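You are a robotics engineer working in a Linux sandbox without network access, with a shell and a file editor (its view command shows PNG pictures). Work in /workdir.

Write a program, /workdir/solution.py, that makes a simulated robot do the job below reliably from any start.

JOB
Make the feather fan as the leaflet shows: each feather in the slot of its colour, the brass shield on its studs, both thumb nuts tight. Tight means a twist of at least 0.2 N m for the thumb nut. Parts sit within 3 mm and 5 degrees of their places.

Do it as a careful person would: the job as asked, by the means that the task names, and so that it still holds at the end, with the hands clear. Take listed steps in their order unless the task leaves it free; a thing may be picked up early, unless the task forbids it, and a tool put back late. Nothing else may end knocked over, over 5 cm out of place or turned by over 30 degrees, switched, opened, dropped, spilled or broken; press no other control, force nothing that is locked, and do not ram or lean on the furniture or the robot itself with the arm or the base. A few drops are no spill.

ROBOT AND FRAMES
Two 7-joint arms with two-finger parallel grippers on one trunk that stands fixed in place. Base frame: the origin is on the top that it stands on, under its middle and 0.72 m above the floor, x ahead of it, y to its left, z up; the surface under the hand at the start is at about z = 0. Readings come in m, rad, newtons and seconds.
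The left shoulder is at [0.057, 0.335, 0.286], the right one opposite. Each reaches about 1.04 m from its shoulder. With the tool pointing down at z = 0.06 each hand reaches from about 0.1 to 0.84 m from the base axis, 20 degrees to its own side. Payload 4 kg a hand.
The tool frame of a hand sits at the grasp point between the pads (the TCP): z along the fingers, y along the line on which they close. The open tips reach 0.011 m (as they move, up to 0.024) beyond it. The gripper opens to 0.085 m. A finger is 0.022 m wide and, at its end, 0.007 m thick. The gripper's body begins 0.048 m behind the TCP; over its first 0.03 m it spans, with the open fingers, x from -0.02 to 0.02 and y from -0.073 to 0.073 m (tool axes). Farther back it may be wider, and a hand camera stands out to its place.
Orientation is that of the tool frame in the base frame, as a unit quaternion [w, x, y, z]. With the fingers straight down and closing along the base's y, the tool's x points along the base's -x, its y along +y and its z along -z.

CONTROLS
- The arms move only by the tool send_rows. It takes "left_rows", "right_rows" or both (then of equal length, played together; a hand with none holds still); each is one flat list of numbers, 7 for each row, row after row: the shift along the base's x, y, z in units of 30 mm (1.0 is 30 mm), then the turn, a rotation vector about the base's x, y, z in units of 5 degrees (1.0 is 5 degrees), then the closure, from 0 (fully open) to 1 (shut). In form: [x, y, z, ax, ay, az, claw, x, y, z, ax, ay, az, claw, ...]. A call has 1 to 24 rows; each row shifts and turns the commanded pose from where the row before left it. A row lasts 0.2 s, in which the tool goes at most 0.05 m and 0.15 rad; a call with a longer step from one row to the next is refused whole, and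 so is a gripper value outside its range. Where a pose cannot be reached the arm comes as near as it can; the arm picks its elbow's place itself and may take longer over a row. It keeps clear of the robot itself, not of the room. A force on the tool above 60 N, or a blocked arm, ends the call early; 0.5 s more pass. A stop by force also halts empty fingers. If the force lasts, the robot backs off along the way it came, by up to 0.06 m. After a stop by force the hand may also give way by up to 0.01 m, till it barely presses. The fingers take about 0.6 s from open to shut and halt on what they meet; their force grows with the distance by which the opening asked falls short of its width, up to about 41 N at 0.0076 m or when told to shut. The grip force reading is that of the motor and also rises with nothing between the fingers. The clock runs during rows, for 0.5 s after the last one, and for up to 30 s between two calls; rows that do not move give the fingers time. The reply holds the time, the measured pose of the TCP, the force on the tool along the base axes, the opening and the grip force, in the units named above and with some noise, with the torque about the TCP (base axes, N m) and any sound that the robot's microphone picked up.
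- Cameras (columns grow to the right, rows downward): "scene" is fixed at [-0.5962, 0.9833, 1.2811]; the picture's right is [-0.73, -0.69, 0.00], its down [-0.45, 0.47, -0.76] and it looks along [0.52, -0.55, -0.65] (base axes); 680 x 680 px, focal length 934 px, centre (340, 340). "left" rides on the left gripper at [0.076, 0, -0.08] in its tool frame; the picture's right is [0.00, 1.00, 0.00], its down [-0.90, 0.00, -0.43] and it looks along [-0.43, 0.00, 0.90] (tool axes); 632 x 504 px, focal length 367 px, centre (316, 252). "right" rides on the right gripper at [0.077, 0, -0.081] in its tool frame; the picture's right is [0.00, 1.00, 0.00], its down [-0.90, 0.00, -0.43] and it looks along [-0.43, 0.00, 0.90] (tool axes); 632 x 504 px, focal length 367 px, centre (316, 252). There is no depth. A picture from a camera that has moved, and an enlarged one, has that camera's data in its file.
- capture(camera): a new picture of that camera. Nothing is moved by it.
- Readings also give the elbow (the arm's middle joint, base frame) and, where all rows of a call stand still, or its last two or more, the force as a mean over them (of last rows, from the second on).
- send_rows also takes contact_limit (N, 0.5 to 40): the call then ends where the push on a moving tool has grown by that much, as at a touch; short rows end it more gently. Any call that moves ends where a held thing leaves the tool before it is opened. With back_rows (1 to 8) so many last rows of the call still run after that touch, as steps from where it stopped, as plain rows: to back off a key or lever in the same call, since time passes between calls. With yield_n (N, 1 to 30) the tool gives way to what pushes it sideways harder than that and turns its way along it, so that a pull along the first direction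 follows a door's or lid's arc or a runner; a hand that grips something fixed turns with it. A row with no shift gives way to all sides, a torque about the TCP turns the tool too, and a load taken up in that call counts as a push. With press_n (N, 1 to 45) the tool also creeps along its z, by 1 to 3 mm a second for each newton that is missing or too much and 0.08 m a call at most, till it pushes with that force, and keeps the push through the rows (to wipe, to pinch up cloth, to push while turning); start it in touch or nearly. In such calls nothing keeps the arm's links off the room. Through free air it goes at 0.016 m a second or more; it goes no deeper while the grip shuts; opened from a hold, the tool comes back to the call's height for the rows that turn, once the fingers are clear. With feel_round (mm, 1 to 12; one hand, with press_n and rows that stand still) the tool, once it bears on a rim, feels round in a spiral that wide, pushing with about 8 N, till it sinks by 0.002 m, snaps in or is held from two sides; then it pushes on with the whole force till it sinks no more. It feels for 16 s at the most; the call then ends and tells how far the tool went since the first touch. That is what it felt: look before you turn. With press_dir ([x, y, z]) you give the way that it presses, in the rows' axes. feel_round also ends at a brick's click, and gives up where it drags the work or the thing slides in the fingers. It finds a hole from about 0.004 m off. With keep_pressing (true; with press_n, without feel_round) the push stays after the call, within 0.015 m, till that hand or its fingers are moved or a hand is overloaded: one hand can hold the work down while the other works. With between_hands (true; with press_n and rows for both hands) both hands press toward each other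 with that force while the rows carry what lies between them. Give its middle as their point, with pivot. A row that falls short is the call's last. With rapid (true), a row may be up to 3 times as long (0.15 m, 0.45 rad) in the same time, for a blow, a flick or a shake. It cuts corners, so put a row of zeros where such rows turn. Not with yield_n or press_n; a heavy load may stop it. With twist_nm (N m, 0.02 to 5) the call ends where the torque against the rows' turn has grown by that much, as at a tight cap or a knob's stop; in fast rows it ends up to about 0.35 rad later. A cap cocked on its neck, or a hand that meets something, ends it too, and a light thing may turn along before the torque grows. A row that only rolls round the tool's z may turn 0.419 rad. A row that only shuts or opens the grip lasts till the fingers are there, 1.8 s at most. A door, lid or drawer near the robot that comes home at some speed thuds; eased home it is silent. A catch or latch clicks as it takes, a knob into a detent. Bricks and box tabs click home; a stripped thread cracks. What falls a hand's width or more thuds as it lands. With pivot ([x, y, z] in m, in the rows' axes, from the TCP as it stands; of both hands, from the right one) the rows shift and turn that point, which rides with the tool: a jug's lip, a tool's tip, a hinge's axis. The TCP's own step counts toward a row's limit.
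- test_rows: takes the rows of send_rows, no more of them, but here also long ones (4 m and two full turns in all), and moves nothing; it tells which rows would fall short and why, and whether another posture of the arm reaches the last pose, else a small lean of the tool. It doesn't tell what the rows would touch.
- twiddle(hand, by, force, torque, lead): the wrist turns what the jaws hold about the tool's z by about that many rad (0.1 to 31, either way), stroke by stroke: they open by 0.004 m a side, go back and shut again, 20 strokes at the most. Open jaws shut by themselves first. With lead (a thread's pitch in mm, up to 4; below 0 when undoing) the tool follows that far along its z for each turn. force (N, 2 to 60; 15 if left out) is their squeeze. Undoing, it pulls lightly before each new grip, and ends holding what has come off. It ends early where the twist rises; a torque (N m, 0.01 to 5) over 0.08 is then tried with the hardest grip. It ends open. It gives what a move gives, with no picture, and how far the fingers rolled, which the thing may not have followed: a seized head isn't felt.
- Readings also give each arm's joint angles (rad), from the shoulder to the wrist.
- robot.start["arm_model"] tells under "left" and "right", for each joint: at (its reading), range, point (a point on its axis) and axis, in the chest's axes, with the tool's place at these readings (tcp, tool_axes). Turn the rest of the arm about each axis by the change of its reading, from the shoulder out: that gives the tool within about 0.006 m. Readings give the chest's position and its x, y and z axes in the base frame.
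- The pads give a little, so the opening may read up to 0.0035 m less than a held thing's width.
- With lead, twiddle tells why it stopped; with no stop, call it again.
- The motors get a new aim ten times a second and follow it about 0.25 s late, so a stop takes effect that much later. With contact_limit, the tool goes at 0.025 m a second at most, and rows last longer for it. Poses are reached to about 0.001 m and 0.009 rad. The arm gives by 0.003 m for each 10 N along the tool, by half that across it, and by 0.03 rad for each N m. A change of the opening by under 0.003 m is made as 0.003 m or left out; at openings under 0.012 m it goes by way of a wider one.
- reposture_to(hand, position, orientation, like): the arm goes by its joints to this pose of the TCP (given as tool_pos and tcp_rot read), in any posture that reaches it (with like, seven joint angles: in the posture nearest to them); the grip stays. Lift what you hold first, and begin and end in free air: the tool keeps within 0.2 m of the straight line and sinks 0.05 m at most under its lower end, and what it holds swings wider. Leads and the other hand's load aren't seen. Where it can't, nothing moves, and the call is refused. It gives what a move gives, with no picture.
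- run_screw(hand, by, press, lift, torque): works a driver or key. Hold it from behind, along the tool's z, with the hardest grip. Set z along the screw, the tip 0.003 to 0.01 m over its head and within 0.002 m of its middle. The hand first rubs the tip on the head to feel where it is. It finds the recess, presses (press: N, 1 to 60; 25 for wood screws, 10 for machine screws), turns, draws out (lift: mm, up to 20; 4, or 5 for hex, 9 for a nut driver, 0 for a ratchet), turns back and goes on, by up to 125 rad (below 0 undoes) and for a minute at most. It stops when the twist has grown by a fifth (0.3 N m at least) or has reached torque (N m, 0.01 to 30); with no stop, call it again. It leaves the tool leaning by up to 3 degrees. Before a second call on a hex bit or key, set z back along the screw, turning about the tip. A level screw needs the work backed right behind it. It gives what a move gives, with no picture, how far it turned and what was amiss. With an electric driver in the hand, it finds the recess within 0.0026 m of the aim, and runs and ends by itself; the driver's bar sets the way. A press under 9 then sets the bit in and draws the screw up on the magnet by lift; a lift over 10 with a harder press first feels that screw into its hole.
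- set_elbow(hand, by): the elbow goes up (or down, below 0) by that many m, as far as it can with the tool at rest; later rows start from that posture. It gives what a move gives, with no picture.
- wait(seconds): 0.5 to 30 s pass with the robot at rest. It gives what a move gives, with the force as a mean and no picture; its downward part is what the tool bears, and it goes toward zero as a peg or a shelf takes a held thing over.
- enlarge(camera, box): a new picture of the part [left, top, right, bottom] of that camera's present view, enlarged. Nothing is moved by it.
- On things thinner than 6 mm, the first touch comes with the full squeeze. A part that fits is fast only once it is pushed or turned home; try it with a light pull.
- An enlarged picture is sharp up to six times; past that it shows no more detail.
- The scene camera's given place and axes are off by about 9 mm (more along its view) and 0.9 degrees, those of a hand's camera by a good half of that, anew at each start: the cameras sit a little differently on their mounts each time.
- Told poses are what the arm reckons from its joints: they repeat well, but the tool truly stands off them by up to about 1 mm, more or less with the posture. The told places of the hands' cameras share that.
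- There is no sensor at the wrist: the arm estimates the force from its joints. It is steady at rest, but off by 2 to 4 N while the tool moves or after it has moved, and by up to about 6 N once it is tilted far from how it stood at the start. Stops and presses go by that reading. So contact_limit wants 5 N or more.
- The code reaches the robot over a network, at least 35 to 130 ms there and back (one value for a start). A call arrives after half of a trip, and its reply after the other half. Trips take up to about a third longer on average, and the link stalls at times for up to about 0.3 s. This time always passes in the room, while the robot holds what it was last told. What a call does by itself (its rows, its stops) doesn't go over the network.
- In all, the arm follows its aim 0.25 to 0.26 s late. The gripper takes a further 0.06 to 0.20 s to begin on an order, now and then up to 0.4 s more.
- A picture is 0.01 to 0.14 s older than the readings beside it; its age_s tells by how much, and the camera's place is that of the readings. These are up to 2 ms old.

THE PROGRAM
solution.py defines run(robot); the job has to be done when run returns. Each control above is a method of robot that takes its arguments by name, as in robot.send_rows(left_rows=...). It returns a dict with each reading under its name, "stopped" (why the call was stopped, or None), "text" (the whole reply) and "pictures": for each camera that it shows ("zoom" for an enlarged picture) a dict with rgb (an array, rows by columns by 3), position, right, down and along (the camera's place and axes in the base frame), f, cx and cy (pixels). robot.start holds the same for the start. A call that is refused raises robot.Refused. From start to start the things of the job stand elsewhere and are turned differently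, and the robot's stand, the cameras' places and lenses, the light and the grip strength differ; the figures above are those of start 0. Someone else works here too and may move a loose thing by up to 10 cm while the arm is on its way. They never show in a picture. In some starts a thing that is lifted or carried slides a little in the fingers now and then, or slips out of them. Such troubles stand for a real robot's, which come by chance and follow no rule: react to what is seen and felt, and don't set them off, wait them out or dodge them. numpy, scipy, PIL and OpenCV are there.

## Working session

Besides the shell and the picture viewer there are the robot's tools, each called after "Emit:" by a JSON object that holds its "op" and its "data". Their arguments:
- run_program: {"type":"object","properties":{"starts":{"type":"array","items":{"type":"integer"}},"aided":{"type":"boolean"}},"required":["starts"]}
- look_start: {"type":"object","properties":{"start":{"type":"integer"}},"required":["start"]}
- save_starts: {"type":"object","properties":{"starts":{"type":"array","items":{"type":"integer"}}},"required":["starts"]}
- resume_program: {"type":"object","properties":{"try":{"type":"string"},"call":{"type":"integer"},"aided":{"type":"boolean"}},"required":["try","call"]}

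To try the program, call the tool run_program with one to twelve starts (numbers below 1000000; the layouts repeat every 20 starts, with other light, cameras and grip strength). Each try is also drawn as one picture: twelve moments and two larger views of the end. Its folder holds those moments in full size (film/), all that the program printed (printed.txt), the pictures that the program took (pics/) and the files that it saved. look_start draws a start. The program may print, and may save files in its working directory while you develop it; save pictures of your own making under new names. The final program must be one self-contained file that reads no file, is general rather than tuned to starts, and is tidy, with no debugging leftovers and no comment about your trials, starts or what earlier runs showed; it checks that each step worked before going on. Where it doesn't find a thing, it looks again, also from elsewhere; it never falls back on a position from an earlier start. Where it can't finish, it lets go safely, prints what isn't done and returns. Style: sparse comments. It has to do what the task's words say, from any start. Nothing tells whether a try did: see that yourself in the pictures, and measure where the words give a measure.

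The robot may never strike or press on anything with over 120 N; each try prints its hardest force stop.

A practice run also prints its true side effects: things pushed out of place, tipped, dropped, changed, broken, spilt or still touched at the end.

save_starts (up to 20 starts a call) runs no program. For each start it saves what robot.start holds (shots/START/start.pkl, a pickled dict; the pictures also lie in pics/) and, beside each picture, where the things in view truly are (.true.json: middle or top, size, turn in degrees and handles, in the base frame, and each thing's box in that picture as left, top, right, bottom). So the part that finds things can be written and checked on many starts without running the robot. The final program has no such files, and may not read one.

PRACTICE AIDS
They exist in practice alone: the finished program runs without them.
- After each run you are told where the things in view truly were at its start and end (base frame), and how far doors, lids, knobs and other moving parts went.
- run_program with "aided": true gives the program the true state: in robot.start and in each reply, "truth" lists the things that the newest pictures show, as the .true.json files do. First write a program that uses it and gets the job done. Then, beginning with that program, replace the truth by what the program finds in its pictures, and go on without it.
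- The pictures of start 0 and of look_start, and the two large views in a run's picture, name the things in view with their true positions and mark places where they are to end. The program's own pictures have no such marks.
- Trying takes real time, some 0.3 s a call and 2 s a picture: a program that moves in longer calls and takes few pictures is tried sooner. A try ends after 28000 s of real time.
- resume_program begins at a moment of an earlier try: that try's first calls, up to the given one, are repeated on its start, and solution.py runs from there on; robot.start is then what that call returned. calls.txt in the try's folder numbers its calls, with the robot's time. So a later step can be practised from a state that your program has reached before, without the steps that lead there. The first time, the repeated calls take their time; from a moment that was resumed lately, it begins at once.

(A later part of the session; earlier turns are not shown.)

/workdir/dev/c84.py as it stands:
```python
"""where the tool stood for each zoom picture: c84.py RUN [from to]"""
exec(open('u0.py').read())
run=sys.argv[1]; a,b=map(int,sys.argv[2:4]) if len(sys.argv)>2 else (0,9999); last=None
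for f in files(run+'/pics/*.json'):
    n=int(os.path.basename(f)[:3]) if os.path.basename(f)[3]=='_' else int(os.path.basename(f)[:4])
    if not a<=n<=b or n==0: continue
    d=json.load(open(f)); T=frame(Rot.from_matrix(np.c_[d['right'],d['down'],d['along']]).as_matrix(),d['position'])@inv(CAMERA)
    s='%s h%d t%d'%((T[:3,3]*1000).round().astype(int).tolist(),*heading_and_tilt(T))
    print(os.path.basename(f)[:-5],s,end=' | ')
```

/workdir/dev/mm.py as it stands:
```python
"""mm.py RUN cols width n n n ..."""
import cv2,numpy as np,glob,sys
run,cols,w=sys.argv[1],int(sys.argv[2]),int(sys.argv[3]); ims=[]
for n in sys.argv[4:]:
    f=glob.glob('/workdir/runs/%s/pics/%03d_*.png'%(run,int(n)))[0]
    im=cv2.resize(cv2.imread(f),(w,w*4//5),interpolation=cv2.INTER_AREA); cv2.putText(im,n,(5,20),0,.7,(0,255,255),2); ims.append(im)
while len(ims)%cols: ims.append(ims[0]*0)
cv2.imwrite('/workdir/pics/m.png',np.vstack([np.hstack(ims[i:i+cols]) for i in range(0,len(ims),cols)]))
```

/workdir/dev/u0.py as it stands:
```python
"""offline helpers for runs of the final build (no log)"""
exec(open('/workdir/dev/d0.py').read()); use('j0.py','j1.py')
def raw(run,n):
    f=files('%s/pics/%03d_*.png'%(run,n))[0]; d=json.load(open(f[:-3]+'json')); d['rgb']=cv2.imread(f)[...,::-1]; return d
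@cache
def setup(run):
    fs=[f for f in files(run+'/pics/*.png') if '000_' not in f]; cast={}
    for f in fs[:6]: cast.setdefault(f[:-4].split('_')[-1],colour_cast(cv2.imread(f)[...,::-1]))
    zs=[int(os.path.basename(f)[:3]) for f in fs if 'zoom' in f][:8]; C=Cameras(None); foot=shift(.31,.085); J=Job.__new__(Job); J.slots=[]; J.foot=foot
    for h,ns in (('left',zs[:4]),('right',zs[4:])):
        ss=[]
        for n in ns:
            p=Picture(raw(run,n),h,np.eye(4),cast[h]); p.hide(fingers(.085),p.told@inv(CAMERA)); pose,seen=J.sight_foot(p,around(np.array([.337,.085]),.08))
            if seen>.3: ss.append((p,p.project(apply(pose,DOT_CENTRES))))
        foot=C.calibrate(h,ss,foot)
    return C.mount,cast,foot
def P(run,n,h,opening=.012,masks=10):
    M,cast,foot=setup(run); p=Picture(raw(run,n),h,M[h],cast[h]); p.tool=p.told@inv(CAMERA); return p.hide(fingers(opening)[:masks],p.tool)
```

Emit:
{"op": "run_program", "data": {"starts": [224,225,226,227,228,229,230,231,232,233,234,235]}}

```text
start 224: the program ran to its end; ended at 3849 s after 1356 calls; force stops 0; side effects: none; picture: runs/040_start224/film.png
truly, at the start (base frame, m): marble fan foot middle [0.31, 0.085, 0.045], turned -90.0 degrees; red feather middle [0.3, 0.389, 0.098], turned -90.0 degrees; green feather middle [0.38, 0.419, 0.098], turned -90.0 degrees; brown feather middle [0.3, 0.265, 0.098], turned -90.0 degrees; brown feather middle [0.38, 0.295, 0.098], turned -90.0 degrees; green feather middle [0.38, 0.357, 0.098], turned -90.0 degrees; red feather middle [0.3, 0.327, 0.098], turned -90.0 degrees; yellow feather middle [0.38, -0.265, 0.076], turned -90.0 degrees; blue feather middle [0.3, -0.235, 0.076], turned -90.0 degrees; white feather middle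 [0.38, -0.327, 0.076], turned -90.0 degrees; blue feather middle [0.3, -0.359, 0.076], turned -90.0 degrees; yellow feather middle [0.3, -0.297, 0.076], turned -90.0 degrees; brass shield middle [0.215, -0.29, 0.044], turned -90.0 degrees; thumb nut middle [0.215, 0.27, 0.016], turned -90.0 degrees; thumb nut middle [0.215, 0.34, 0.016], turned -90.0 degrees; feather board middle [0.33, 0.0, 0.016], turned -90.0 degrees
truly, at the end (base frame, m): marble fan foot middle [0.31, 0.084, 0.045], turned -90.0 degrees; red feather middle [0.358, -0.01, 0.111], turned -90.0 degrees; green feather middle [0.359, 0.145, 0.132], turned -90.0 degrees; brown feather middle [0.355, 0.108, 0.144], turned -90.0 degrees; brown feather middle [0.359, 0.06, 0.144], turned -90.0 degrees; green feather middle [0.358, 0.023, 0.132], turned -90.0 degrees; red feather middle [0.356, 0.178, 0.111], turned -90.0 degrees; yellow feather middle [0.329, 0.149, 0.104], turned -90.0 degrees; blue feather middle [0.331, 0.048, 0.119], turned -90.0 degrees; white feather middle [0.329, 0.084, 0.124], turned -90.0 degrees; blue feather middle [0.331, 0.12, 0.119], turned -90.0 degrees; yellow feather middle [0.328, 0.019, 0.104], turned -90.0 degrees; brass shield middle [0.283, 0.084, 0.057], turned -90.0 degrees; thumb nut middle [0.272, 0.016, 0.04], turned -83.0 degrees; thumb nut middle [0.272, 0.152, 0.04], turned -127.0 degrees; blue duster middle [0.587, 0.42, 0.018], its own corners [[0.578, 0.432, 0.001], [0.553, 0.339, 0.001], [0.671, 0.401, 0.001], [0.606, 0.533, 0.001]], 28% lying open
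the white feather slipped in the left hand
a white feather is not to be found
a white feather is not to be found
a white feather is not to be found
the white feather does not go in
the white feather does not go in
the white feather slipped in the left hand
The fan is finished.

start 225: the program ran to its end; ended at 1411 s after 627 calls; force stops 0; side effects: none; picture: runs/040_start225/film.png
truly, at the start (base frame, m): marble fan foot middle [0.31, 0.085, 0.045], turned -90.0 degrees; red feather middle [0.3, 0.389, 0.098], turned -90.0 degrees; green feather middle [0.38, 0.419, 0.098], turned -90.0 degrees; brown feather middle [0.3, 0.265, 0.098], turned -90.0 degrees; brown feather middle [0.38, 0.295, 0.098], turned -90.0 degrees; green feather middle [0.38, 0.357, 0.098], turned -90.0 degrees; red feather middle [0.3, 0.327, 0.098], turned -90.0 degrees; yellow feather middle [0.38, -0.265, 0.076], turned -90.0 degrees; blue feather middle [0.3, -0.235, 0.076], turned -90.0 degrees; white feather middle [0.38, -0.327, 0.076], turned -90.0 degrees; blue feather middle [0.3, -0.359, 0.076], turned -90.0 degrees; yellow feather middle [0.3, -0.297, 0.076], turned -90.0 degrees; brass shield middle [0.215, -0.29, 0.044], turned -90.0 degrees; thumb nut middle [0.215, 0.27, 0.016], turned -90.0 degrees; thumb nut middle [0.215, 0.34, 0.016], turned -90.0 degrees; feather fan leaflet middle [0.595, -0.3, 0.133], turned -90.0 degrees
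truly, at the end (base frame, m): marble fan foot middle [0.309, 0.086, 0.045], turned -90.0 degrees; red feather middle [0.356, -0.008, 0.111], turned -90.0 degrees; green feather middle [0.359, 0.147, 0.132], turned -90.0 degrees; brown feather middle [0.356, 0.11, 0.144], turned -90.0 degrees; brown feather middle [0.355, 0.062, 0.144], turned -90.0 degrees; green feather middle [0.358, 0.024, 0.132], turned -90.0 degrees; red feather middle [0.358, 0.18, 0.111], turned -90.0 degrees; yellow feather middle [0.328, 0.151, 0.104], turned -90.0 degrees; blue feather middle [0.329, 0.122, 0.119], turned -90.0 degrees; white feather middle [0.331, 0.086, 0.124], turned -90.0 degrees; blue feather middle [0.328, 0.05, 0.119], turned -90.0 degrees; yellow feather middle [0.328, 0.021, 0.104], turned -90.0 degrees; brass shield middle [0.283, 0.086, 0.057], turned -90.0 degrees; thumb nut middle [0.271, 0.018, 0.04], turned -47.0 degrees; thumb nut middle [0.271, 0.154, 0.04], turned -49.0 degrees; feather fan leaflet middle [0.595, -0.3, 0.133], turned -90.0 degrees
The fan is finished.

start 226: the program ran to its end; ended at 1325 s after 614 calls; force stops 0; side effects: none; picture: runs/040_start226/film.png
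truly, at the start (base frame, m): marble fan foot middle [0.31, 0.085, 0.045], turned -90.0 degrees; red feather middle [0.3, 0.389, 0.098], turned -90.0 degrees; green feather middle [0.38, 0.419, 0.098], turned -90.0 degrees; brown feather middle [0.3, 0.265, 0.098], turned -90.0 degrees; brown feather middle [0.38, 0.295, 0.098], turned -90.0 degrees; green feather middle [0.38, 0.357, 0.098], turned -90.0 degrees; red feather middle [0.3, 0.327, 0.098], turned -90.0 degrees; yellow feather middle [0.38, -0.265, 0.076], turned -90.0 degrees; blue feather middle [0.3, -0.235, 0.076], turned -90.0 degrees; white feather middle [0.38, -0.327, 0.076], turned -90.0 degrees; blue feather middle [0.3, -0.359, 0.076], turned -90.0 degrees; yellow feather middle [0.3, -0.297, 0.076], turned -90.0 degrees; brass shield middle [0.215, -0.29, 0.044], turned -90.0 degrees; thumb nut middle [0.215, 0.27, 0.016], turned -90.0 degrees; thumb nut middle [0.215, 0.34, 0.016], turned -90.0 degrees; feather fan leaflet middle [0.595, -0.3, 0.133], turned -90.0 degrees
truly, at the end (base frame, m): marble fan foot middle [0.31, 0.085, 0.045], turned -90.0 degrees; red feather middle [0.359, -0.008, 0.111], turned -90.0 degrees; green feather middle [0.361, 0.147, 0.132], turned -90.0 degrees; brown feather middle [0.359, 0.11, 0.144], turned -90.0 degrees; brown feather middle [0.359, 0.061, 0.144], turned -90.0 degrees; green feather middle [0.358, 0.024, 0.132], turned -90.0 degrees; red feather middle [0.357, 0.179, 0.111], turned -90.0 degrees; yellow feather middle [0.329, 0.151, 0.104], turned -90.0 degrees; blue feather middle [0.329, 0.121, 0.119], turned -90.0 degrees; white feather middle [0.332, 0.085, 0.124], turned -90.0 degrees; blue feather middle [0.329, 0.05, 0.119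], turned -90.0 degrees; yellow feather middle [0.33, 0.02, 0.104], turned -90.0 degrees; brass shield middle [0.283, 0.086, 0.057], turned -90.0 degrees; thumb nut middle [0.272, 0.017, 0.04], turned -49.0 degrees; thumb nut middle [0.272, 0.153, 0.04], turned -50.0 degrees; feather fan leaflet middle [0.595, -0.3, 0.133], turned -90.0 degrees
the yellow feather does not go in
The fan is finished.

start 227: the program ran to its end; ended at 1245 s after 568 calls; force stops 0; side effects: none; picture: runs/040_start227/film.png
truly, at the start (base frame, m): marble fan foot middle [0.31, 0.085, 0.045], turned -90.0 degrees; red feather middle [0.3, 0.389, 0.098], turned -90.0 degrees; green feather middle [0.38, 0.419, 0.098], turned -90.0 degrees; brown feather middle [0.3, 0.265, 0.098], turned -90.0 degrees; brown feather middle [0.38, 0.295, 0.098], turned -90.0 degrees; green feather middle [0.38, 0.357, 0.098], turned -90.0 degrees; red feather middle [0.3, 0.327, 0.098], turned -90.0 degrees; yellow feather middle [0.38, -0.265, 0.076], turned -90.0 degrees; blue feather middle [0.3, -0.235, 0.076], turned -90.0 degrees; white feather middle [0.38, -0.327, 0.076], turned -90.0 degrees; blue feather middle [0.3, -0.359, 0.076], turned -90.0 degrees; yellow feather middle [0.3, -0.297, 0.076], turned -90.0 degrees; brass shield middle [0.215, -0.29, 0.044], turned -90.0 degrees; thumb nut middle [0.215, 0.27, 0.016], turned -90.0 degrees; thumb nut middle [0.215, 0.34, 0.016], turned -90.0 degrees; feather fan leaflet middle [0.595, -0.3, 0.133], turned -90.0 degrees
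truly, at the end (base frame, m): marble fan foot middle [0.31, 0.085, 0.045], turned -90.0 degrees; red feather middle [0.359, -0.009, 0.111], turned -90.0 degrees; green feather middle [0.36, 0.146, 0.132], turned -90.0 degrees; brown feather middle [0.355, 0.109, 0.144], turned -90.0 degrees; brown feather middle [0.357, 0.061, 0.144], turned -90.0 degrees; green feather middle [0.358, 0.023, 0.132], turned -90.0 degrees; red feather middle [0.359, 0.178, 0.111], turned -90.0 degrees; yellow feather middle [0.33, 0.15, 0.104], turned -90.0 degrees; blue feather middle [0.329, 0.12, 0.119], turned -90.0 degrees; white feather middle [0.329, 0.085, 0.124], turned -90.0 degrees; blue feather middle [0.332, 0.049, 0.119], turned -90.0 degrees; yellow feather middle [0.33, 0.019, 0.104], turned -90.0 degrees; brass shield middle [0.284, 0.085, 0.057], turned -90.0 degrees; thumb nut middle [0.272, 0.017, 0.04], turned -83.0 degrees; thumb nut middle [0.272, 0.153, 0.04], turned -124.0 degrees; blue duster middle [0.587, 0.42, 0.018], its own corners [[0.578, 0.432, 0.001], [0.553, 0.339, 0.001], [0.671, 0.401, 0.001], [0.606, 0.533, 0.001]], 28% lying open
The fan is finished.

start 228: the program ran to its end; ended at 1282 s after 564 calls; force stops 0; side effects: none; picture: runs/040_start228/film.png
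truly, at the start (base frame, m): marble fan foot middle [0.31, 0.085, 0.045], turned -90.0 degrees; red feather middle [0.3, 0.389, 0.098], turned -90.0 degrees; green feather middle [0.38, 0.419, 0.098], turned -90.0 degrees; brown feather middle [0.3, 0.265, 0.098], turned -90.0 degrees; brown feather middle [0.38, 0.295, 0.098], turned -90.0 degrees; green feather middle [0.38, 0.357, 0.098], turned -90.0 degrees; red feather middle [0.3, 0.327, 0.098], turned -90.0 degrees; yellow feather middle [0.38, -0.265, 0.076], turned -90.0 degrees; blue feather middle [0.3, -0.235, 0.076], turned -90.0 degrees; white feather middle [0.38, -0.327, 0.076], turned -90.0 degrees; blue feather middle [0.3, -0.359, 0.076], turned -90.0 degrees; yellow feather middle [0.3, -0.297, 0.076], turned -90.0 degrees; brass shield middle [0.215, -0.29, 0.044], turned -90.0 degrees; thumb nut middle [0.215, 0.27, 0.016], turned -90.0 degrees; thumb nut middle [0.215, 0.34, 0.016], turned -90.0 degrees; feather fan leaflet middle [0.595, -0.3, 0.133], turned -90.0 degrees
truly, at the end (base frame, m): marble fan foot middle [0.309, 0.087, 0.045], turned -90.0 degrees; red feather middle [0.357, -0.007, 0.111], turned -90.0 degrees; green feather middle [0.359, 0.148, 0.132], turned -90.0 degrees; brown feather middle [0.354, 0.111, 0.144], turned -90.0 degrees; brown feather middle [0.356, 0.062, 0.144], turned -90.0 degrees; green feather middle [0.358, 0.025, 0.132], turned -90.0 degrees; red feather middle [0.356, 0.18, 0.111], turned -90.0 degrees; yellow feather middle [0.327, 0.152, 0.104], turned -90.0 degrees; blue feather middle [0.329, 0.051, 0.119], turned -90.0 degrees; white feather middle [0.328, 0.086, 0.124], turned -89.0 degrees; blue feather middle [0.329, 0.122, 0.119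], turned -90.0 degrees; yellow feather middle [0.328, 0.021, 0.104], turned -90.0 degrees; brass shield middle [0.282, 0.088, 0.057], turned -90.0 degrees; thumb nut middle [0.271, 0.155, 0.04], turned -88.0 degrees; thumb nut middle [0.27, 0.019, 0.04], turned -123.0 degrees; feather fan leaflet middle [0.595, -0.3, 0.133], turned -90.0 degrees
the left arm finds no way to [ 0.26 -0.29  0.15]
The fan is finished.

start 229: the program ran to its end; ended at 1372 s after 628 calls; force stops 0; side effects: none; picture: runs/040_start229/film.png
truly, at the start (base frame, m): marble fan foot middle [0.31, 0.085, 0.045], turned -90.0 degrees; red feather middle [0.3, 0.389, 0.098], turned -90.0 degrees; green feather middle [0.38, 0.419, 0.098], turned -90.0 degrees; brown feather middle [0.3, 0.265, 0.098], turned -90.0 degrees; brown feather middle [0.38, 0.295, 0.098], turned -90.0 degrees; green feather middle [0.38, 0.357, 0.098], turned -90.0 degrees; red feather middle [0.3, 0.327, 0.098], turned -90.0 degrees; yellow feather middle [0.38, -0.265, 0.076], turned -90.0 degrees; blue feather middle [0.3, -0.235, 0.076], turned -90.0 degrees; white feather middle [0.38, -0.327, 0.076], turned -90.0 degrees; blue feather middle [0.3, -0.359, 0.076], turned -90.0 degrees; yellow feather middle [0.3, -0.297, 0.076], turned -90.0 degrees; brass shield middle [0.215, -0.29, 0.044], turned -90.0 degrees; thumb nut middle [0.215, 0.27, 0.016], turned -90.0 degrees; thumb nut middle [0.215, 0.34, 0.016], turned -90.0 degrees; feather fan leaflet middle [0.595, -0.3, 0.133], turned -90.0 degrees
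truly, at the end (base frame, m): marble fan foot middle [0.309, 0.086, 0.045], turned -90.0 degrees; red feather middle [0.357, -0.009, 0.111], turned -90.0 degrees; green feather middle [0.358, 0.147, 0.132], turned -90.0 degrees; brown feather middle [0.358, 0.109, 0.144], turned -90.0 degrees; brown feather middle [0.356, 0.061, 0.144], turned -90.0 degrees; green feather middle [0.357, 0.024, 0.132], turned -90.0 degrees; red feather middle [0.358, 0.179, 0.111], turned -90.0 degrees; yellow feather middle [0.329, 0.151, 0.104], turned -90.0 degrees; blue feather middle [0.329, 0.121, 0.119], turned -90.0 degrees; white feather middle [0.328, 0.085, 0.124], turned -90.0 degrees; blue feather middle [0.33, 0.05, 0.119], turned -90.0 degrees; yellow feather middle [0.33, 0.02, 0.104], turned -90.0 degrees; brass shield middle [0.282, 0.085, 0.057], turned -90.0 degrees; thumb nut middle [0.272, 0.154, 0.04], turned -83.0 degrees; thumb nut middle [0.271, 0.018, 0.04], turned -122.0 degrees; feather fan leaflet middle [0.595, -0.3, 0.133], turned -90.0 degrees
The fan is finished.

start 230: the program ran to its end; ended at 1748 s after 710 calls; force stops 0; side effects: none; picture: runs/040_start230/film.png
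truly, at the start (base frame, m): marble fan foot middle [0.31, 0.085, 0.045], turned -90.0 degrees; red feather middle [0.3, 0.389, 0.098], turned -90.0 degrees; green feather middle [0.38, 0.419, 0.098], turned -90.0 degrees; brown feather middle [0.3, 0.265, 0.098], turned -90.0 degrees; brown feather middle [0.38, 0.295, 0.098], turned -90.0 degrees; green feather middle [0.38, 0.357, 0.098], turned -90.0 degrees; red feather middle [0.3, 0.327, 0.098], turned -90.0 degrees; yellow feather middle [0.38, -0.265, 0.076], turned -90.0 degrees; blue feather middle [0.3, -0.235, 0.076], turned -90.0 degrees; white feather middle [0.38, -0.327, 0.076], turned -90.0 degrees; blue feather middle [0.3, -0.359, 0.076], turned -90.0 degrees; yellow feather middle [0.3, -0.297, 0.076], turned -90.0 degrees; brass shield middle [0.215, -0.29, 0.044], turned -90.0 degrees; thumb nut middle [0.215, 0.27, 0.016], turned -90.0 degrees; thumb nut middle [0.215, 0.34, 0.016], turned -90.0 degrees; feather board middle [0.33, 0.0, 0.016], turned -90.0 degrees
truly, at the end (base frame, m): marble fan foot middle [0.31, 0.085, 0.045], turned -90.0 degrees; red feather middle [0.357, -0.009, 0.111], turned -90.0 degrees; green feather middle [0.359, 0.024, 0.132], turned -90.0 degrees; brown feather middle [0.359, 0.109, 0.144], turned -90.0 degrees; brown feather middle [0.358, 0.061, 0.144], turned -90.0 degrees; green feather middle [0.359, 0.146, 0.132], turned -90.0 degrees; red feather middle [0.362, 0.179, 0.111], turned -90.0 degrees; yellow feather middle [0.331, 0.15, 0.104], turned -90.0 degrees; blue feather middle [0.401, -0.04, 0.014], turned -6.0 degrees; white feather middle [0.329, 0.085, 0.124], turned -90.0 degrees; blue feather middle [0.329, 0.121, 0.119], turned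 -90.0 degrees; yellow feather middle [0.329, 0.02, 0.104], turned -90.0 degrees; brass shield middle [0.215, -0.29, 0.044], turned -90.0 degrees; thumb nut middle [0.215, 0.27, 0.016], turned -90.0 degrees; thumb nut middle [0.215, 0.34, 0.016], turned -90.0 degrees; blue duster middle [0.587, 0.42, 0.018], its own corners [[0.578, 0.432, 0.001], [0.553, 0.339, 0.001], [0.671, 0.402, 0.001], [0.605, 0.533, 0.001]], 28% lying open
the green feather slipped in the left hand
the blue feather slipped in the left hand
the left hand does not get to the blue feather
a blue feather lies out of reach
a blue feather lies out of reach
the left hand does not get to the blue feather
a blue feather lies out of reach
the left hand does not get to the blue feather
the left hand does not get to the blue feather
a blue feather lies out of reach
a blue feather lies out of reach
a blue feather lies out of reach
a blue feather lies out of reach
the left hand does not get to the blue feather
a blue feather lies out of reach
Not done: the short feathers, the shield, putting on the first thumb nut, tightening the first thumb nut, putting on the second thumb nut, tightening the second thumb nut

start 231: the program ran to its end; ended at 2660 s after 1249 calls; force stops 0; side effects: none; picture: runs/040_start231/film.png
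truly, at the start (base frame, m): marble fan foot middle [0.31, 0.085, 0.045], turned -90.0 degrees; red feather middle [0.3, 0.389, 0.098], turned -90.0 degrees; green feather middle [0.38, 0.419, 0.098], turned -90.0 degrees; brown feather middle [0.3, 0.265, 0.098], turned -90.0 degrees; brown feather middle [0.38, 0.295, 0.098], turned -90.0 degrees; green feather middle [0.38, 0.357, 0.098], turned -90.0 degrees; red feather middle [0.3, 0.327, 0.098], turned -90.0 degrees; yellow feather middle [0.38, -0.265, 0.076], turned -90.0 degrees; blue feather middle [0.3, -0.235, 0.076], turned -90.0 degrees; white feather middle [0.38, -0.327, 0.076], turned -90.0 degrees; blue feather middle [0.3, -0.359, 0.076], turned -90.0 degrees; yellow feather middle [0.3, -0.297, 0.076], turned -90.0 degrees; brass shield middle [0.215, -0.29, 0.044], turned -90.0 degrees; thumb nut middle [0.215, 0.27, 0.016], turned -90.0 degrees; thumb nut middle [0.215, 0.34, 0.016], turned -90.0 degrees; feather fan leaflet middle [0.595, -0.3, 0.133], turned -90.0 degrees
truly, at the end (base frame, m): marble fan foot middle [0.31, 0.086, 0.045], turned -90.0 degrees; red feather middle [0.358, -0.008, 0.111], turned -90.0 degrees; green feather middle [0.359, 0.147, 0.132], turned -90.0 degrees; brown feather middle [0.359, 0.11, 0.144], turned -90.0 degrees; brown feather middle [0.355, 0.062, 0.144], turned -90.0 degrees; green feather middle [0.363, 0.024, 0.132], turned -90.0 degrees; red feather middle [0.358, 0.179, 0.111], turned -90.0 degrees; yellow feather middle [0.331, 0.02, 0.104], turned -90.0 degrees; blue feather middle [0.329, 0.05, 0.119], turned -90.0 degrees; white feather middle [0.332, 0.085, 0.124], turned -90.0 degrees; blue feather middle [0.33, 0.121, 0.119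], turned 90.0 degrees; yellow feather middle [0.33, 0.151, 0.104], turned -90.0 degrees; brass shield middle [0.284, 0.086, 0.057], turned -90.0 degrees; thumb nut middle [0.272, 0.154, 0.04], turned -85.0 degrees; thumb nut middle [0.272, 0.018, 0.04], turned -116.0 degrees; blue duster middle [0.587, 0.42, 0.018], its own corners [[0.578, 0.432, 0.001], [0.553, 0.339, 0.001], [0.671, 0.401, 0.001], [0.606, 0.533, 0.001]], 28% lying open
the yellow feather does not go in
the yellow feather does not stand where it was put
the yellow feather does not go in
the yellow feather does not go in
the yellow feather does not go in
the blue feather does not go in
the blue feather does not go in
The fan is finished.

start 232: the program ran to its end; ended at 1336 s after 583 calls; force stops 0; side effects: none; picture: runs/040_start232/film.png
truly, at the start (base frame, m): marble fan foot middle [0.31, 0.085, 0.045], turned -90.0 degrees; red feather middle [0.3, 0.389, 0.098], turned -90.0 degrees; green feather middle [0.38, 0.419, 0.098], turned -90.0 degrees; brown feather middle [0.3, 0.265, 0.098], turned -90.0 degrees; brown feather middle [0.38, 0.295, 0.098], turned -90.0 degrees; green feather middle [0.38, 0.357, 0.098], turned -90.0 degrees; red feather middle [0.3, 0.327, 0.098], turned -90.0 degrees; yellow feather middle [0.38, -0.265, 0.076], turned -90.0 degrees; blue feather middle [0.3, -0.235, 0.076], turned -90.0 degrees; white feather middle [0.38, -0.327, 0.076], turned -90.0 degrees; blue feather middle [0.3, -0.359, 0.076], turned -90.0 degrees; yellow feather middle [0.3, -0.297, 0.076], turned -90.0 degrees; brass shield middle [0.215, -0.29, 0.044], turned -90.0 degrees; thumb nut middle [0.215, 0.27, 0.016], turned -90.0 degrees; thumb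 nut middle [0.215, 0.34, 0.016], turned -90.0 degrees; feather fan leaflet middle [0.595, -0.3, 0.133], turned -90.0 degrees
truly, at the end (base frame, m): marble fan foot middle [0.309, 0.088, 0.045], turned -91.0 degrees; red feather middle [0.356, -0.006, 0.111], turned -91.0 degrees; green feather middle [0.359, 0.149, 0.132], turned -91.0 degrees; brown feather middle [0.358, 0.112, 0.144], turned -91.0 degrees; brown feather middle [0.354, 0.064, 0.144], turned -91.0 degrees; green feather middle [0.353, 0.026, 0.132], turned -91.0 degrees; red feather middle [0.355, 0.181, 0.111], turned -91.0 degrees; yellow feather middle [0.329, 0.153, 0.104], turned -91.0 degrees; blue feather middle [0.328, 0.052, 0.119], turned -91.0 degrees; white feather middle [0.331, 0.088, 0.124], turned -91.0 degrees; blue feather middle [0.328, 0.124, 0.119], turned -91.0 degrees; yellow feather middle [0.326, 0.023, 0.104], turned -91.0 degrees; brass shield middle [0.284, 0.089, 0.057], turned -91.0 degrees; thumb nut middle [0.27, 0.02, 0.04], turned -79.0 degrees; thumb nut middle [0.272, 0.156, 0.04], turned -119.0 degrees; blue duster middle [0.587, 0.42, 0.018], its own corners [[0.578, 0.432, 0.001], [0.553, 0.339, 0.001], [0.671, 0.401, 0.001], [0.606, 0.533, 0.001]], 28% lying open
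The fan is finished.

start 233: the program ran to its end; ended at 1207 s after 573 calls; force stops 0; side effects: none; picture: runs/040_start233/film.png
truly, at the start (base frame, m): marble fan foot middle [0.31, 0.085, 0.045], turned -90.0 degrees; red feather middle [0.3, 0.389, 0.098], turned -90.0 degrees; green feather middle [0.38, 0.419, 0.098], turned -90.0 degrees; brown feather middle [0.3, 0.265, 0.098], turned -90.0 degrees; brown feather middle [0.38, 0.295, 0.098], turned -90.0 degrees; green feather middle [0.38, 0.357, 0.098], turned -90.0 degrees; red feather middle [0.3, 0.327, 0.098], turned -90.0 degrees; yellow feather middle [0.38, -0.265, 0.076], turned -90.0 degrees; blue feather middle [0.3, -0.235, 0.076], turned -90.0 degrees; white feather middle [0.38, -0.327, 0.076], turned -90.0 degrees; blue feather middle [0.3, -0.359, 0.076], turned -90.0 degrees; yellow feather middle [0.3, -0.297, 0.076], turned -90.0 degrees; brass shield middle [0.215, -0.29, 0.044], turned -90.0 degrees; thumb nut middle [0.215, 0.27, 0.016], turned -90.0 degrees; thumb nut middle [0.215, 0.34, 0.016], turned -90.0 degrees; feather fan leaflet middle [0.595, -0.3, 0.133], turned -90.0 degrees
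truly, at the end (base frame, m): marble fan foot middle [0.31, 0.085, 0.045], turned -90.0 degrees; red feather middle [0.36, -0.009, 0.111], turned -90.0 degrees; green feather middle [0.359, 0.147, 0.132], turned -90.0 degrees; brown feather middle [0.362, 0.109, 0.144], turned -90.0 degrees; brown feather middle [0.359, 0.061, 0.144], turned -90.0 degrees; green feather middle [0.359, 0.024, 0.132], turned -90.0 degrees; red feather middle [0.36, 0.179, 0.111], turned -90.0 degrees; yellow feather middle [0.329, 0.151, 0.104], turned -90.0 degrees; blue feather middle [0.329, 0.05, 0.119], turned -90.0 degrees; white feather middle [0.332, 0.086, 0.124], turned -90.0 degrees; blue feather middle [0.33, 0.121, 0.119], turned -90.0 degrees; yellow feather middle [0.329, 0.02, 0.104], turned -90.0 degrees; brass shield middle [0.284, 0.086, 0.057], turned -90.0 degrees; thumb nut middle [0.272, 0.018, 0.04], turned -56.0 degrees; thumb nut middle [0.272, 0.154, 0.04], turned -59.0 degrees; blue duster middle [0.587, 0.42, 0.018], its own corners [[0.578, 0.432, 0.001], [0.553, 0.339, 0.001], [0.671, 0.402, 0.001], [0.605, 0.533, 0.001]], 28% lying open
The fan is finished.

start 234: the program ran to its end; ended at 1375 s after 647 calls; force stops 0; side effects: none; picture: runs/040_start234/film.png
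truly, at the start (base frame, m): marble fan foot middle [0.31, 0.085, 0.045], turned -90.0 degrees; red feather middle [0.3, 0.389, 0.098], turned -90.0 degrees; green feather middle [0.38, 0.419, 0.098], turned -90.0 degrees; brown feather middle [0.3, 0.265, 0.098], turned -90.0 degrees; brown feather middle [0.38, 0.295, 0.098], turned -90.0 degrees; green feather middle [0.38, 0.357, 0.098], turned -90.0 degrees; red feather middle [0.3, 0.327, 0.098], turned -90.0 degrees; yellow feather middle [0.38, -0.265, 0.076], turned -90.0 degrees; blue feather middle [0.3, -0.235, 0.076], turned -90.0 degrees; white feather middle [0.38, -0.327, 0.076], turned -90.0 degrees; blue feather middle [0.3, -0.359, 0.076], turned -90.0 degrees; yellow feather middle [0.3, -0.297, 0.076], turned -90.0 degrees; brass shield middle [0.215, -0.29, 0.044], turned -90.0 degrees; thumb nut middle [0.215, 0.27, 0.016], turned -90.0 degrees; thumb nut middle [0.215, 0.34, 0.016], turned -90.0 degrees; feather fan leaflet middle [0.595, -0.3, 0.133], turned -90.0 degrees
truly, at the end (base frame, m): marble fan foot middle [0.311, 0.083, 0.045], turned -90.0 degrees; red feather middle [0.361, -0.01, 0.111], turned -90.0 degrees; green feather middle [0.359, 0.145, 0.132], turned -90.0 degrees; brown feather middle [0.36, 0.108, 0.144], turned -90.0 degrees; brown feather middle [0.359, 0.059, 0.144], turned -90.0 degrees; green feather middle [0.359, 0.022, 0.132], turned -90.0 degrees; red feather middle [0.359, 0.177, 0.111], turned -90.0 degrees; yellow feather middle [0.329, 0.149, 0.104], turned -90.0 degrees; blue feather middle [0.329, 0.119, 0.119], turned -90.0 degrees; white feather middle [0.332, 0.087, 0.124], turned -90.0 degrees; blue feather middle [0.33, 0.048, 0.119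], turned -90.0 degrees; yellow feather middle [0.331, 0.018, 0.104], turned -90.0 degrees; brass shield middle [0.285, 0.083, 0.057], turned -90.0 degrees; thumb nut middle [0.273, 0.015, 0.04], turned -88.0 degrees; thumb nut middle [0.272, 0.151, 0.04], turned -176.0 degrees; blue duster middle [0.587, 0.42, 0.018], its own corners [[0.578, 0.432, 0.001], [0.553, 0.339, 0.001], [0.671, 0.401, 0.001], [0.606, 0.533, 0.001]], 28% lying open
the thumb nut is not where it was
the thumb nut has to be laid down and taken anew
The fan is finished.

start 235: the program ran to its end; ended at 1340 s after 591 calls; force stops 0; side effects: none; picture: runs/040_start235/film.png
truly, at the start (base frame, m): marble fan foot middle [0.31, 0.085, 0.045], turned -90.0 degrees; red feather middle [0.3, 0.389, 0.098], turned -90.0 degrees; green feather middle [0.38, 0.419, 0.098], turned -90.0 degrees; brown feather middle [0.3, 0.265, 0.098], turned -90.0 degrees; brown feather middle [0.38, 0.295, 0.098], turned -90.0 degrees; green feather middle [0.38, 0.357, 0.098], turned -90.0 degrees; red feather middle [0.3, 0.327, 0.098], turned -90.0 degrees; yellow feather middle [0.38, -0.265, 0.076], turned -90.0 degrees; blue feather middle [0.3, -0.235, 0.076], turned -90.0 degrees; white feather middle [0.38, -0.327, 0.076], turned -90.0 degrees; blue feather middle [0.3, -0.359, 0.076], turned -90.0 degrees; yellow feather middle [0.3, -0.297, 0.076], turned -90.0 degrees; brass shield middle [0.215, -0.29, 0.044], turned -90.0 degrees; thumb nut middle [0.215, 0.27, 0.016], turned -90.0 degrees; thumb nut middle [0.215, 0.34, 0.016], turned -90.0 degrees; feather fan leaflet middle [0.595, -0.3, 0.133], turned -90.0 degrees
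truly, at the end (base frame, m): marble fan foot middle [0.31, 0.085, 0.045], turned -90.0 degrees; red feather middle [0.36, -0.009, 0.111], turned -90.0 degrees; green feather middle [0.36, 0.146, 0.132], turned -90.0 degrees; brown feather middle [0.358, 0.109, 0.144], turned -90.0 degrees; brown feather middle [0.359, 0.06, 0.144], turned -90.0 degrees; green feather middle [0.359, 0.023, 0.132], turned -90.0 degrees; red feather middle [0.355, 0.178, 0.111], turned -90.0 degrees; yellow feather middle [0.329, 0.15, 0.104], turned -90.0 degrees; blue feather middle [0.329, 0.12, 0.119], turned -90.0 degrees; white feather middle [0.329, 0.085, 0.124], turned -89.0 degrees; blue feather middle [0.33, 0.049, 0.119], turned -90.0 degrees; yellow feather middle [0.329, 0.019, 0.104], turned -90.0 degrees; brass shield middle [0.284, 0.085, 0.057], turned -90.0 degrees; thumb nut middle [0.272, 0.017, 0.04], turned -80.0 degrees; thumb nut middle [0.272, 0.153, 0.04], turned -49.0 degrees; blue duster middle [0.587, 0.42, 0.018], its own corners [[0.578, 0.432, 0.001], [0.553, 0.339, 0.001], [0.671, 0.402, 0.001], [0.605, 0.533, 0.001]], 28% lying open
The fan is finished.
```

```bash
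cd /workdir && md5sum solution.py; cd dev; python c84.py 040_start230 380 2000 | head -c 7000
```

```text
a4b6cb5d8dd6c1af668b876abf00cce6  solution.py
381_right [327, -43, 264] h-106 t0 | 383_zoom [424, -34, 233] h179 t22 | 385_zoom [344, 69, 284] h-57 t4 | 388_zoom [363, -104, 219] h59 t4 | 394_zoom [263, -261, 142] h-45 t35 | 400_zoom [294, 17, 183] h13 t24 | 402_zoom [316, 29, 124] h8 t24 | 403_zoom [316, 29, 124] h8 t24 | 409_zoom [293, 16, 182] h12 t24 | 412_zoom [312, -303, 136] h-105 t41 | 421_zoom [316, 318, 136] h-105 t41 | 423_zoom [307, 281, 85] h-106 t43 | 424_zoom [307, 281, 85] h-106 t43 | 429_zoom [303, 279, 85] h-106 t43 | 430_zoom [303, 279, 85] h-106 t43 | 435_zoom [303, 275, 85] h-106 t43 | 436_zoom [303, 275, 85] h-106 t43 | 441_zoom [304, 281, 85] h-106 t43 | 442_zoom [304, 281, 85] h-106 t43 | 451_zoom [312, 313, 129] h-106 t41 | 456_zoom [258, 253, 147] h14 t30 | 462_zoom [287, 125, 192] h-13 t29 | 464_zoom [313, 118, 136] h-12 t29 | 465_zoom [313, 118, 137] h-12 t29 | 471_zoom [287, 124, 192] h-12 t29 | 478_zoom [335, -316, 146] h-15 t30 | 484_zoom [333, -254, 147] h-15 t30 | 486_zoom [360, -260, 89] h-18 t30 | 487_zoom [360, -260, 89] h-18 t30 | 492_zoom [363, -259, 90] h-18 t31 | 493_zoom [363, -259, 90] h-18 t31 | 499_zoom [337, -255, 144] h-16 t29 | 502_zoom [338, -277, 150] h14 t25 | 509_zoom [291, 74, 200] h15 t24 | 511_zoom [314, 81, 138] h16 t26 | 512_zoom [314, 81, 138] h16 t26 | 519_zoom [291, 74, 201] h16 t24 | 525_zoom [329, 85, 258] h-179 t22 | 531_left [311, -6, 258] h-179 t22 | 533_left [310, 155, 259] h179 t21 | 535_left [204, 75, 265] h109 t0 | 539_zoom [423, -37, 228] h-179 t21 | 541_zoom [343, 66, 279] h-61 t4 | 544_zoom [362, -107, 214] h60 t4 | 547_zoom [329, 85, 259] h-179 t22 | 550_right [381, -187, 259] h-179 t22 | 552_right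 [380, -26, 258] h179 t21 | 554_right [274, -107, 264] h-127 t0 | 556_zoom [423, -34, 233] h179 t21 | 558_zoom [343, 69, 284] h-58 t4 | 562_zoom [363, -104, 219] h60 t5 | 567_zoom [430, -27, 113] h-122 t53 | 577_zoom [329, 85, 258] h179 t22 | 581_right [433, -126, 259] h-179 t22 | 583_right [432, 34, 258] h179 t22 | 585_right [326, -47, 264] h170 t0 | 587_zoom [424, -34, 232] h-179 t21 | 589_zoom [344, 69, 282] h-60 t4 | 592_zoom [363, -104, 217] h58 t4 | 595_zoom [329, 86, 258] h-179 t21 | 598_right [382, -184, 259] h179 t22 | 600_right [382, -23, 258] h179 t21 | 602_right [275, -104, 264] h-72 t0 | 604_zoom [424, -34, 232] h179 t22 | 606_zoom [344, 69, 283] h-61 t5 | 610_zoom [363, -104, 218] h57 t4 | 615_zoom [420, -20, 111] h-110 t55 | 625_zoom [329, 85, 258] h-179 t22 | 628_right [428, -120, 259] h179 t22 | 630_right [428, 40, 258] h-179 t22 | 633_right [322, -40, 264] h-145 t0 | 636_zoom [424, -34, 233] h-179 t21 | 638_zoom [344, 69, 283] h-59 t4 | 641_zoom [363, -104, 218] h58 t4 | 645_zoom [420, -25, 117] h-112 t48 | 655_zoom [329, 85, 259] h-179 t22 | 658_right [426, -127, 258] h179 t21 | 660_right [427, 34, 258] h-179 t21 | 662_right [319, -47, 264] h119 t0 | 664_zoom [424, -34, 233] h-179 t21 | 666_zoom [344, 69, 283] h-59 t5 | 669_zoom [364, -103, 218] h59 t5 | 672_zoom [329, 86, 258] h-179 t21 | 675_right [382, -183, 259] h179 t21 | 677_right [381, -22, 259] h-179 t21 | 679_right [275, -103, 264] h178 t0 | 681_zoom [423, -34, 233] h179 t21 | 683_zoom [343, 69, 284] h-60 t4 | 686_zoom [363, -104, 219] h60 t4 | 690_zoom [329, 85, 258] h-179 t22 | 693_right [381, -184, 259] h-179 t21 | 695_right [381, -23, 258] h-179 t21 | 697_right [274, -103, 264] h142 t0 | 699_zoom [423, -34, 233] h179 t21 | 701_zoom [343, 69, 283] h-61 t4 | 704_zoom [362, -104, 218] h57 t4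 | 707_zoom [328, 85, 258] h-179 t21 | 710_right [381, -184, 258] h179 t22 | 712_right [381, -23, 258] h-179 t22 | 714_right [274, -104, 264] h171 t0 | 716_zoom [423, -34, 233] h179 t22 | 718_zoom [343, 69, 284] h-61 t4 | 721_zoom [362, -104, 219] h57 t4 | 725_zoom [329, 85, 258] h-179 t22 | 728_right [381, -184, 259] h179 t22 | 730_right [381, -23, 259] h-179 t22 | 732_right [274, -103, 265] h-40 t0 | 734_zoom [423, -33, 233] h-179 t21 | 736_zoom [343, 69, 284] h-61 t5 | 739_zoom [362, -104, 219] h60 t5 | 743_zoom [421, -25, 117] h-113 t49 | 753_zoom [329, 85, 259] h179 t22 | 756_right [427, -126, 258] h179 t21 | 758_right [428, 34, 259] h-179 t21 | 760_right [321, -45, 264] h-29 t0 | 762_zoom [424, -34, 234] h179 t21 | 764_zoom [344, 69, 284] h-59 t4 | 767_zoom [363, -104, 218] h60 t4 | 
```

View /workdir/runs/040_start230/film.png

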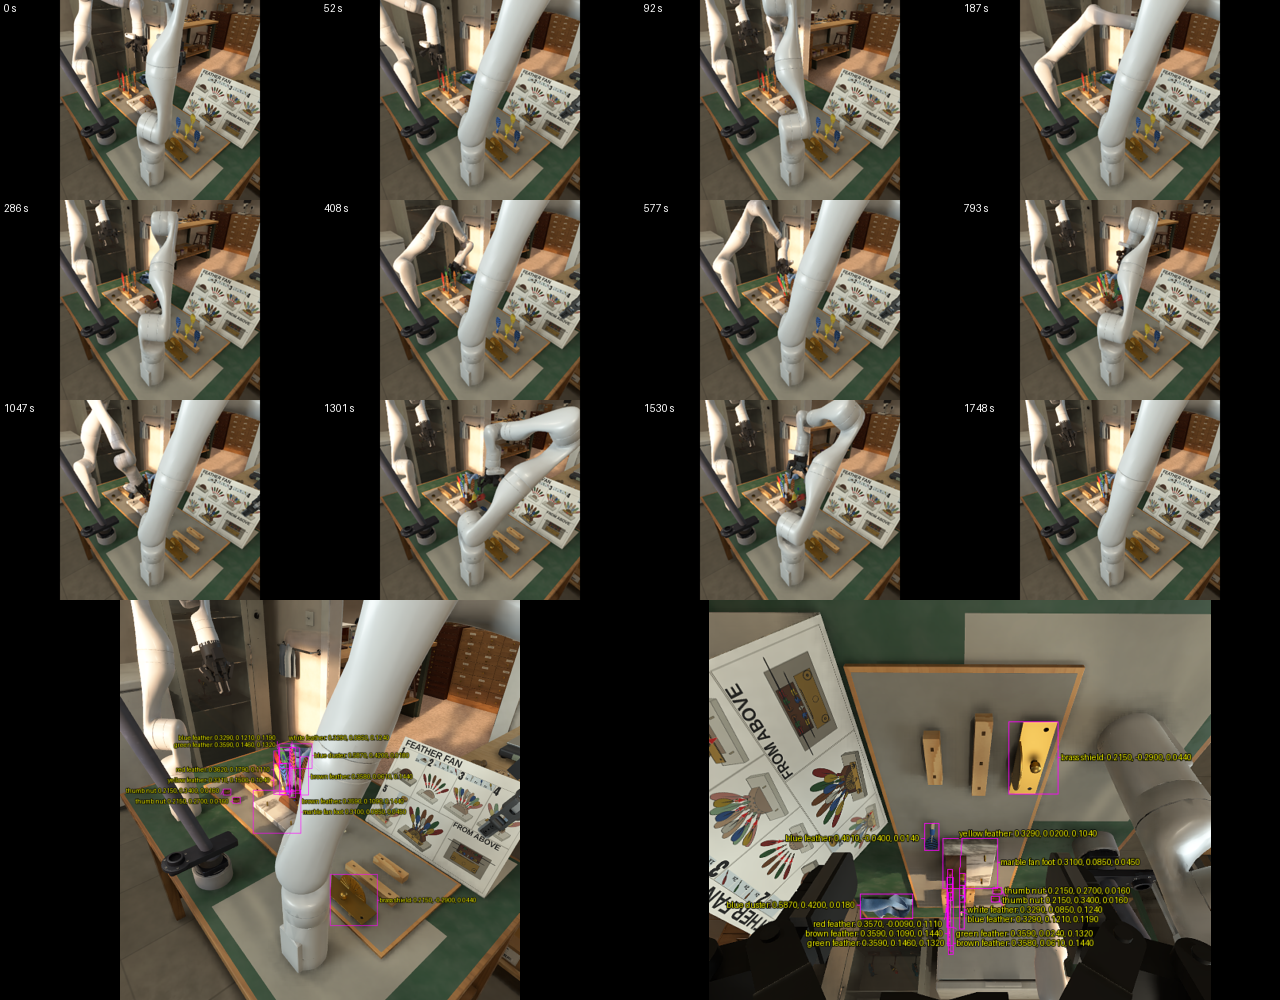

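```bash
cd /workdir/dev && python mm.py 040_start230 3 620 556 562 567 615 645 743; sed -n '/^PINCHES/,/^$/p;/^def low_grasp/,/^$/p;/^def approach/,/^$/p;/^def feather_grasp/,/^$/p;/^def hand_gap/,/^$/p' w1.py k1.py j1.py j0.py; sed -n 515,540p ../runs/040_start230/calls.txt | tr '\n' '|'
```

```text
def feather_grasp(heading, tilt, reach=.011):
    """The tool in a feather's frame: the pads hold the collar and pass under the vane."""
    return shift(z=.025) @ pointing(heading, tilt) @ shift(.011, 0, reach - .025)

def low_grasp(heading, tilt):
    """For a lying feather: the fingertips reach only just past its axis."""
    return feather_grasp(heading, tilt, .005 / np.sin(np.radians(tilt)))

PINCHES = ((0, .0117, (30, 38, 45, 60, 90)), (-.01, .0117, (45, 60, 90)), (.009, .0117, (90,)), (-.028, .0062, (60, 90)))
PADS = shift(-.008, 0, .019)
GRASPS = [(heading, tilt) for headings, tilts in (((-15, 15, 165, 195), (30, 25, 35, 22)),
                                                  ((-105, -75, 75, 105), (35, 30, 42)),
                                                  ((-45, 45, 135, 225), (35, 40, 45)))
          for tilt in tilts for heading in headings]
BRASS_GRASPS = [(side * heading, tilt) for tilt in (8, 0, 16, 28, 40, 50)
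                for heading in (15, 30, 45, 60, 0, *range(75, 181, 15)) for side in (-1, 1)]
# A nut that lies collar up is taken from the side, to be turned over, or else from above, to be moved.
NUT_GRASPS = [nut_grasp(*way) for way in BRASS_GRASPS] + [
    shift(z=-.0055) @ pointing(heading, tilt) @ shift(x, 0, z)
    for tilt, x, z in ((115, .0085, -.02), (180, 0, -.0205), (195, 0, -.0205)) for heading in range(0, 360, 15)]

def approach(tool):
    return [shift(z=.06) @ tool @ shift(z=-.04), tool @ shift(z=-.025), tool]

def hand_gap(T, opening, shape, floor):
    """Least distance between the hand, at each of the poses T, and a set of balls."""
    boxes = hand_boxes(opening)
    middle, half = boxes.mean(2), np.diff(boxes)[..., 0] / 2
    T = np.reshape(T, (-1, 4, 4))
    local = (shape[:, :3] - T[:, None, :3, 3]) @ T[:, :3, :3]
    i, j = np.nonzero((np.abs(local - [.02, 0, -.08]) - shape[:, 3:] < [.11, .105, .135]).all(2))
    d = np.abs(local[i, j, None] - middle) - half
    d = norm(np.maximum(d, 0), axis=2) + np.minimum(d.max(2), 0)
    gap = (T[:, 2, :3] @ middle.T - np.abs(T[:, 2, :3]) @ half.T).min(1) + T[:, 2, 3] - floor
    np.minimum.at(gap, i, d.min(1) - shape[j, 3])
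    return np.minimum(gap, .03)

515 1202.3 s reposture_to|516 1202.4 s enlarge|517 1204.6 s send_rows|518 1207.7 s send_rows|519 1209.2 s send_rows|520 1210.1 s send_rows|521 1213.1 s send_rows|522 1217.6 s reposture_to|523 1222.0 s reposture_to|524 1229.6 s reposture_to|525 1232.1 s reposture_to|526 1232.2 s enlarge|527 1233.8 s reposture_to|528 1235.7 s reposture_to|529 1235.8 s capture|530 1237.6 s reposture_to|531 1237.7 s capture|532 1240.6 s reposture_to|533 1240.7 s capture|534 1246.9 s reposture_to|535 1247.0 s enlarge|536 1252.0 s reposture_to|537 1252.1 s enlarge|538 1255.9 s reposture_to|539 1258.8 s reposture_to|540 1258.9 s enlarge|
```

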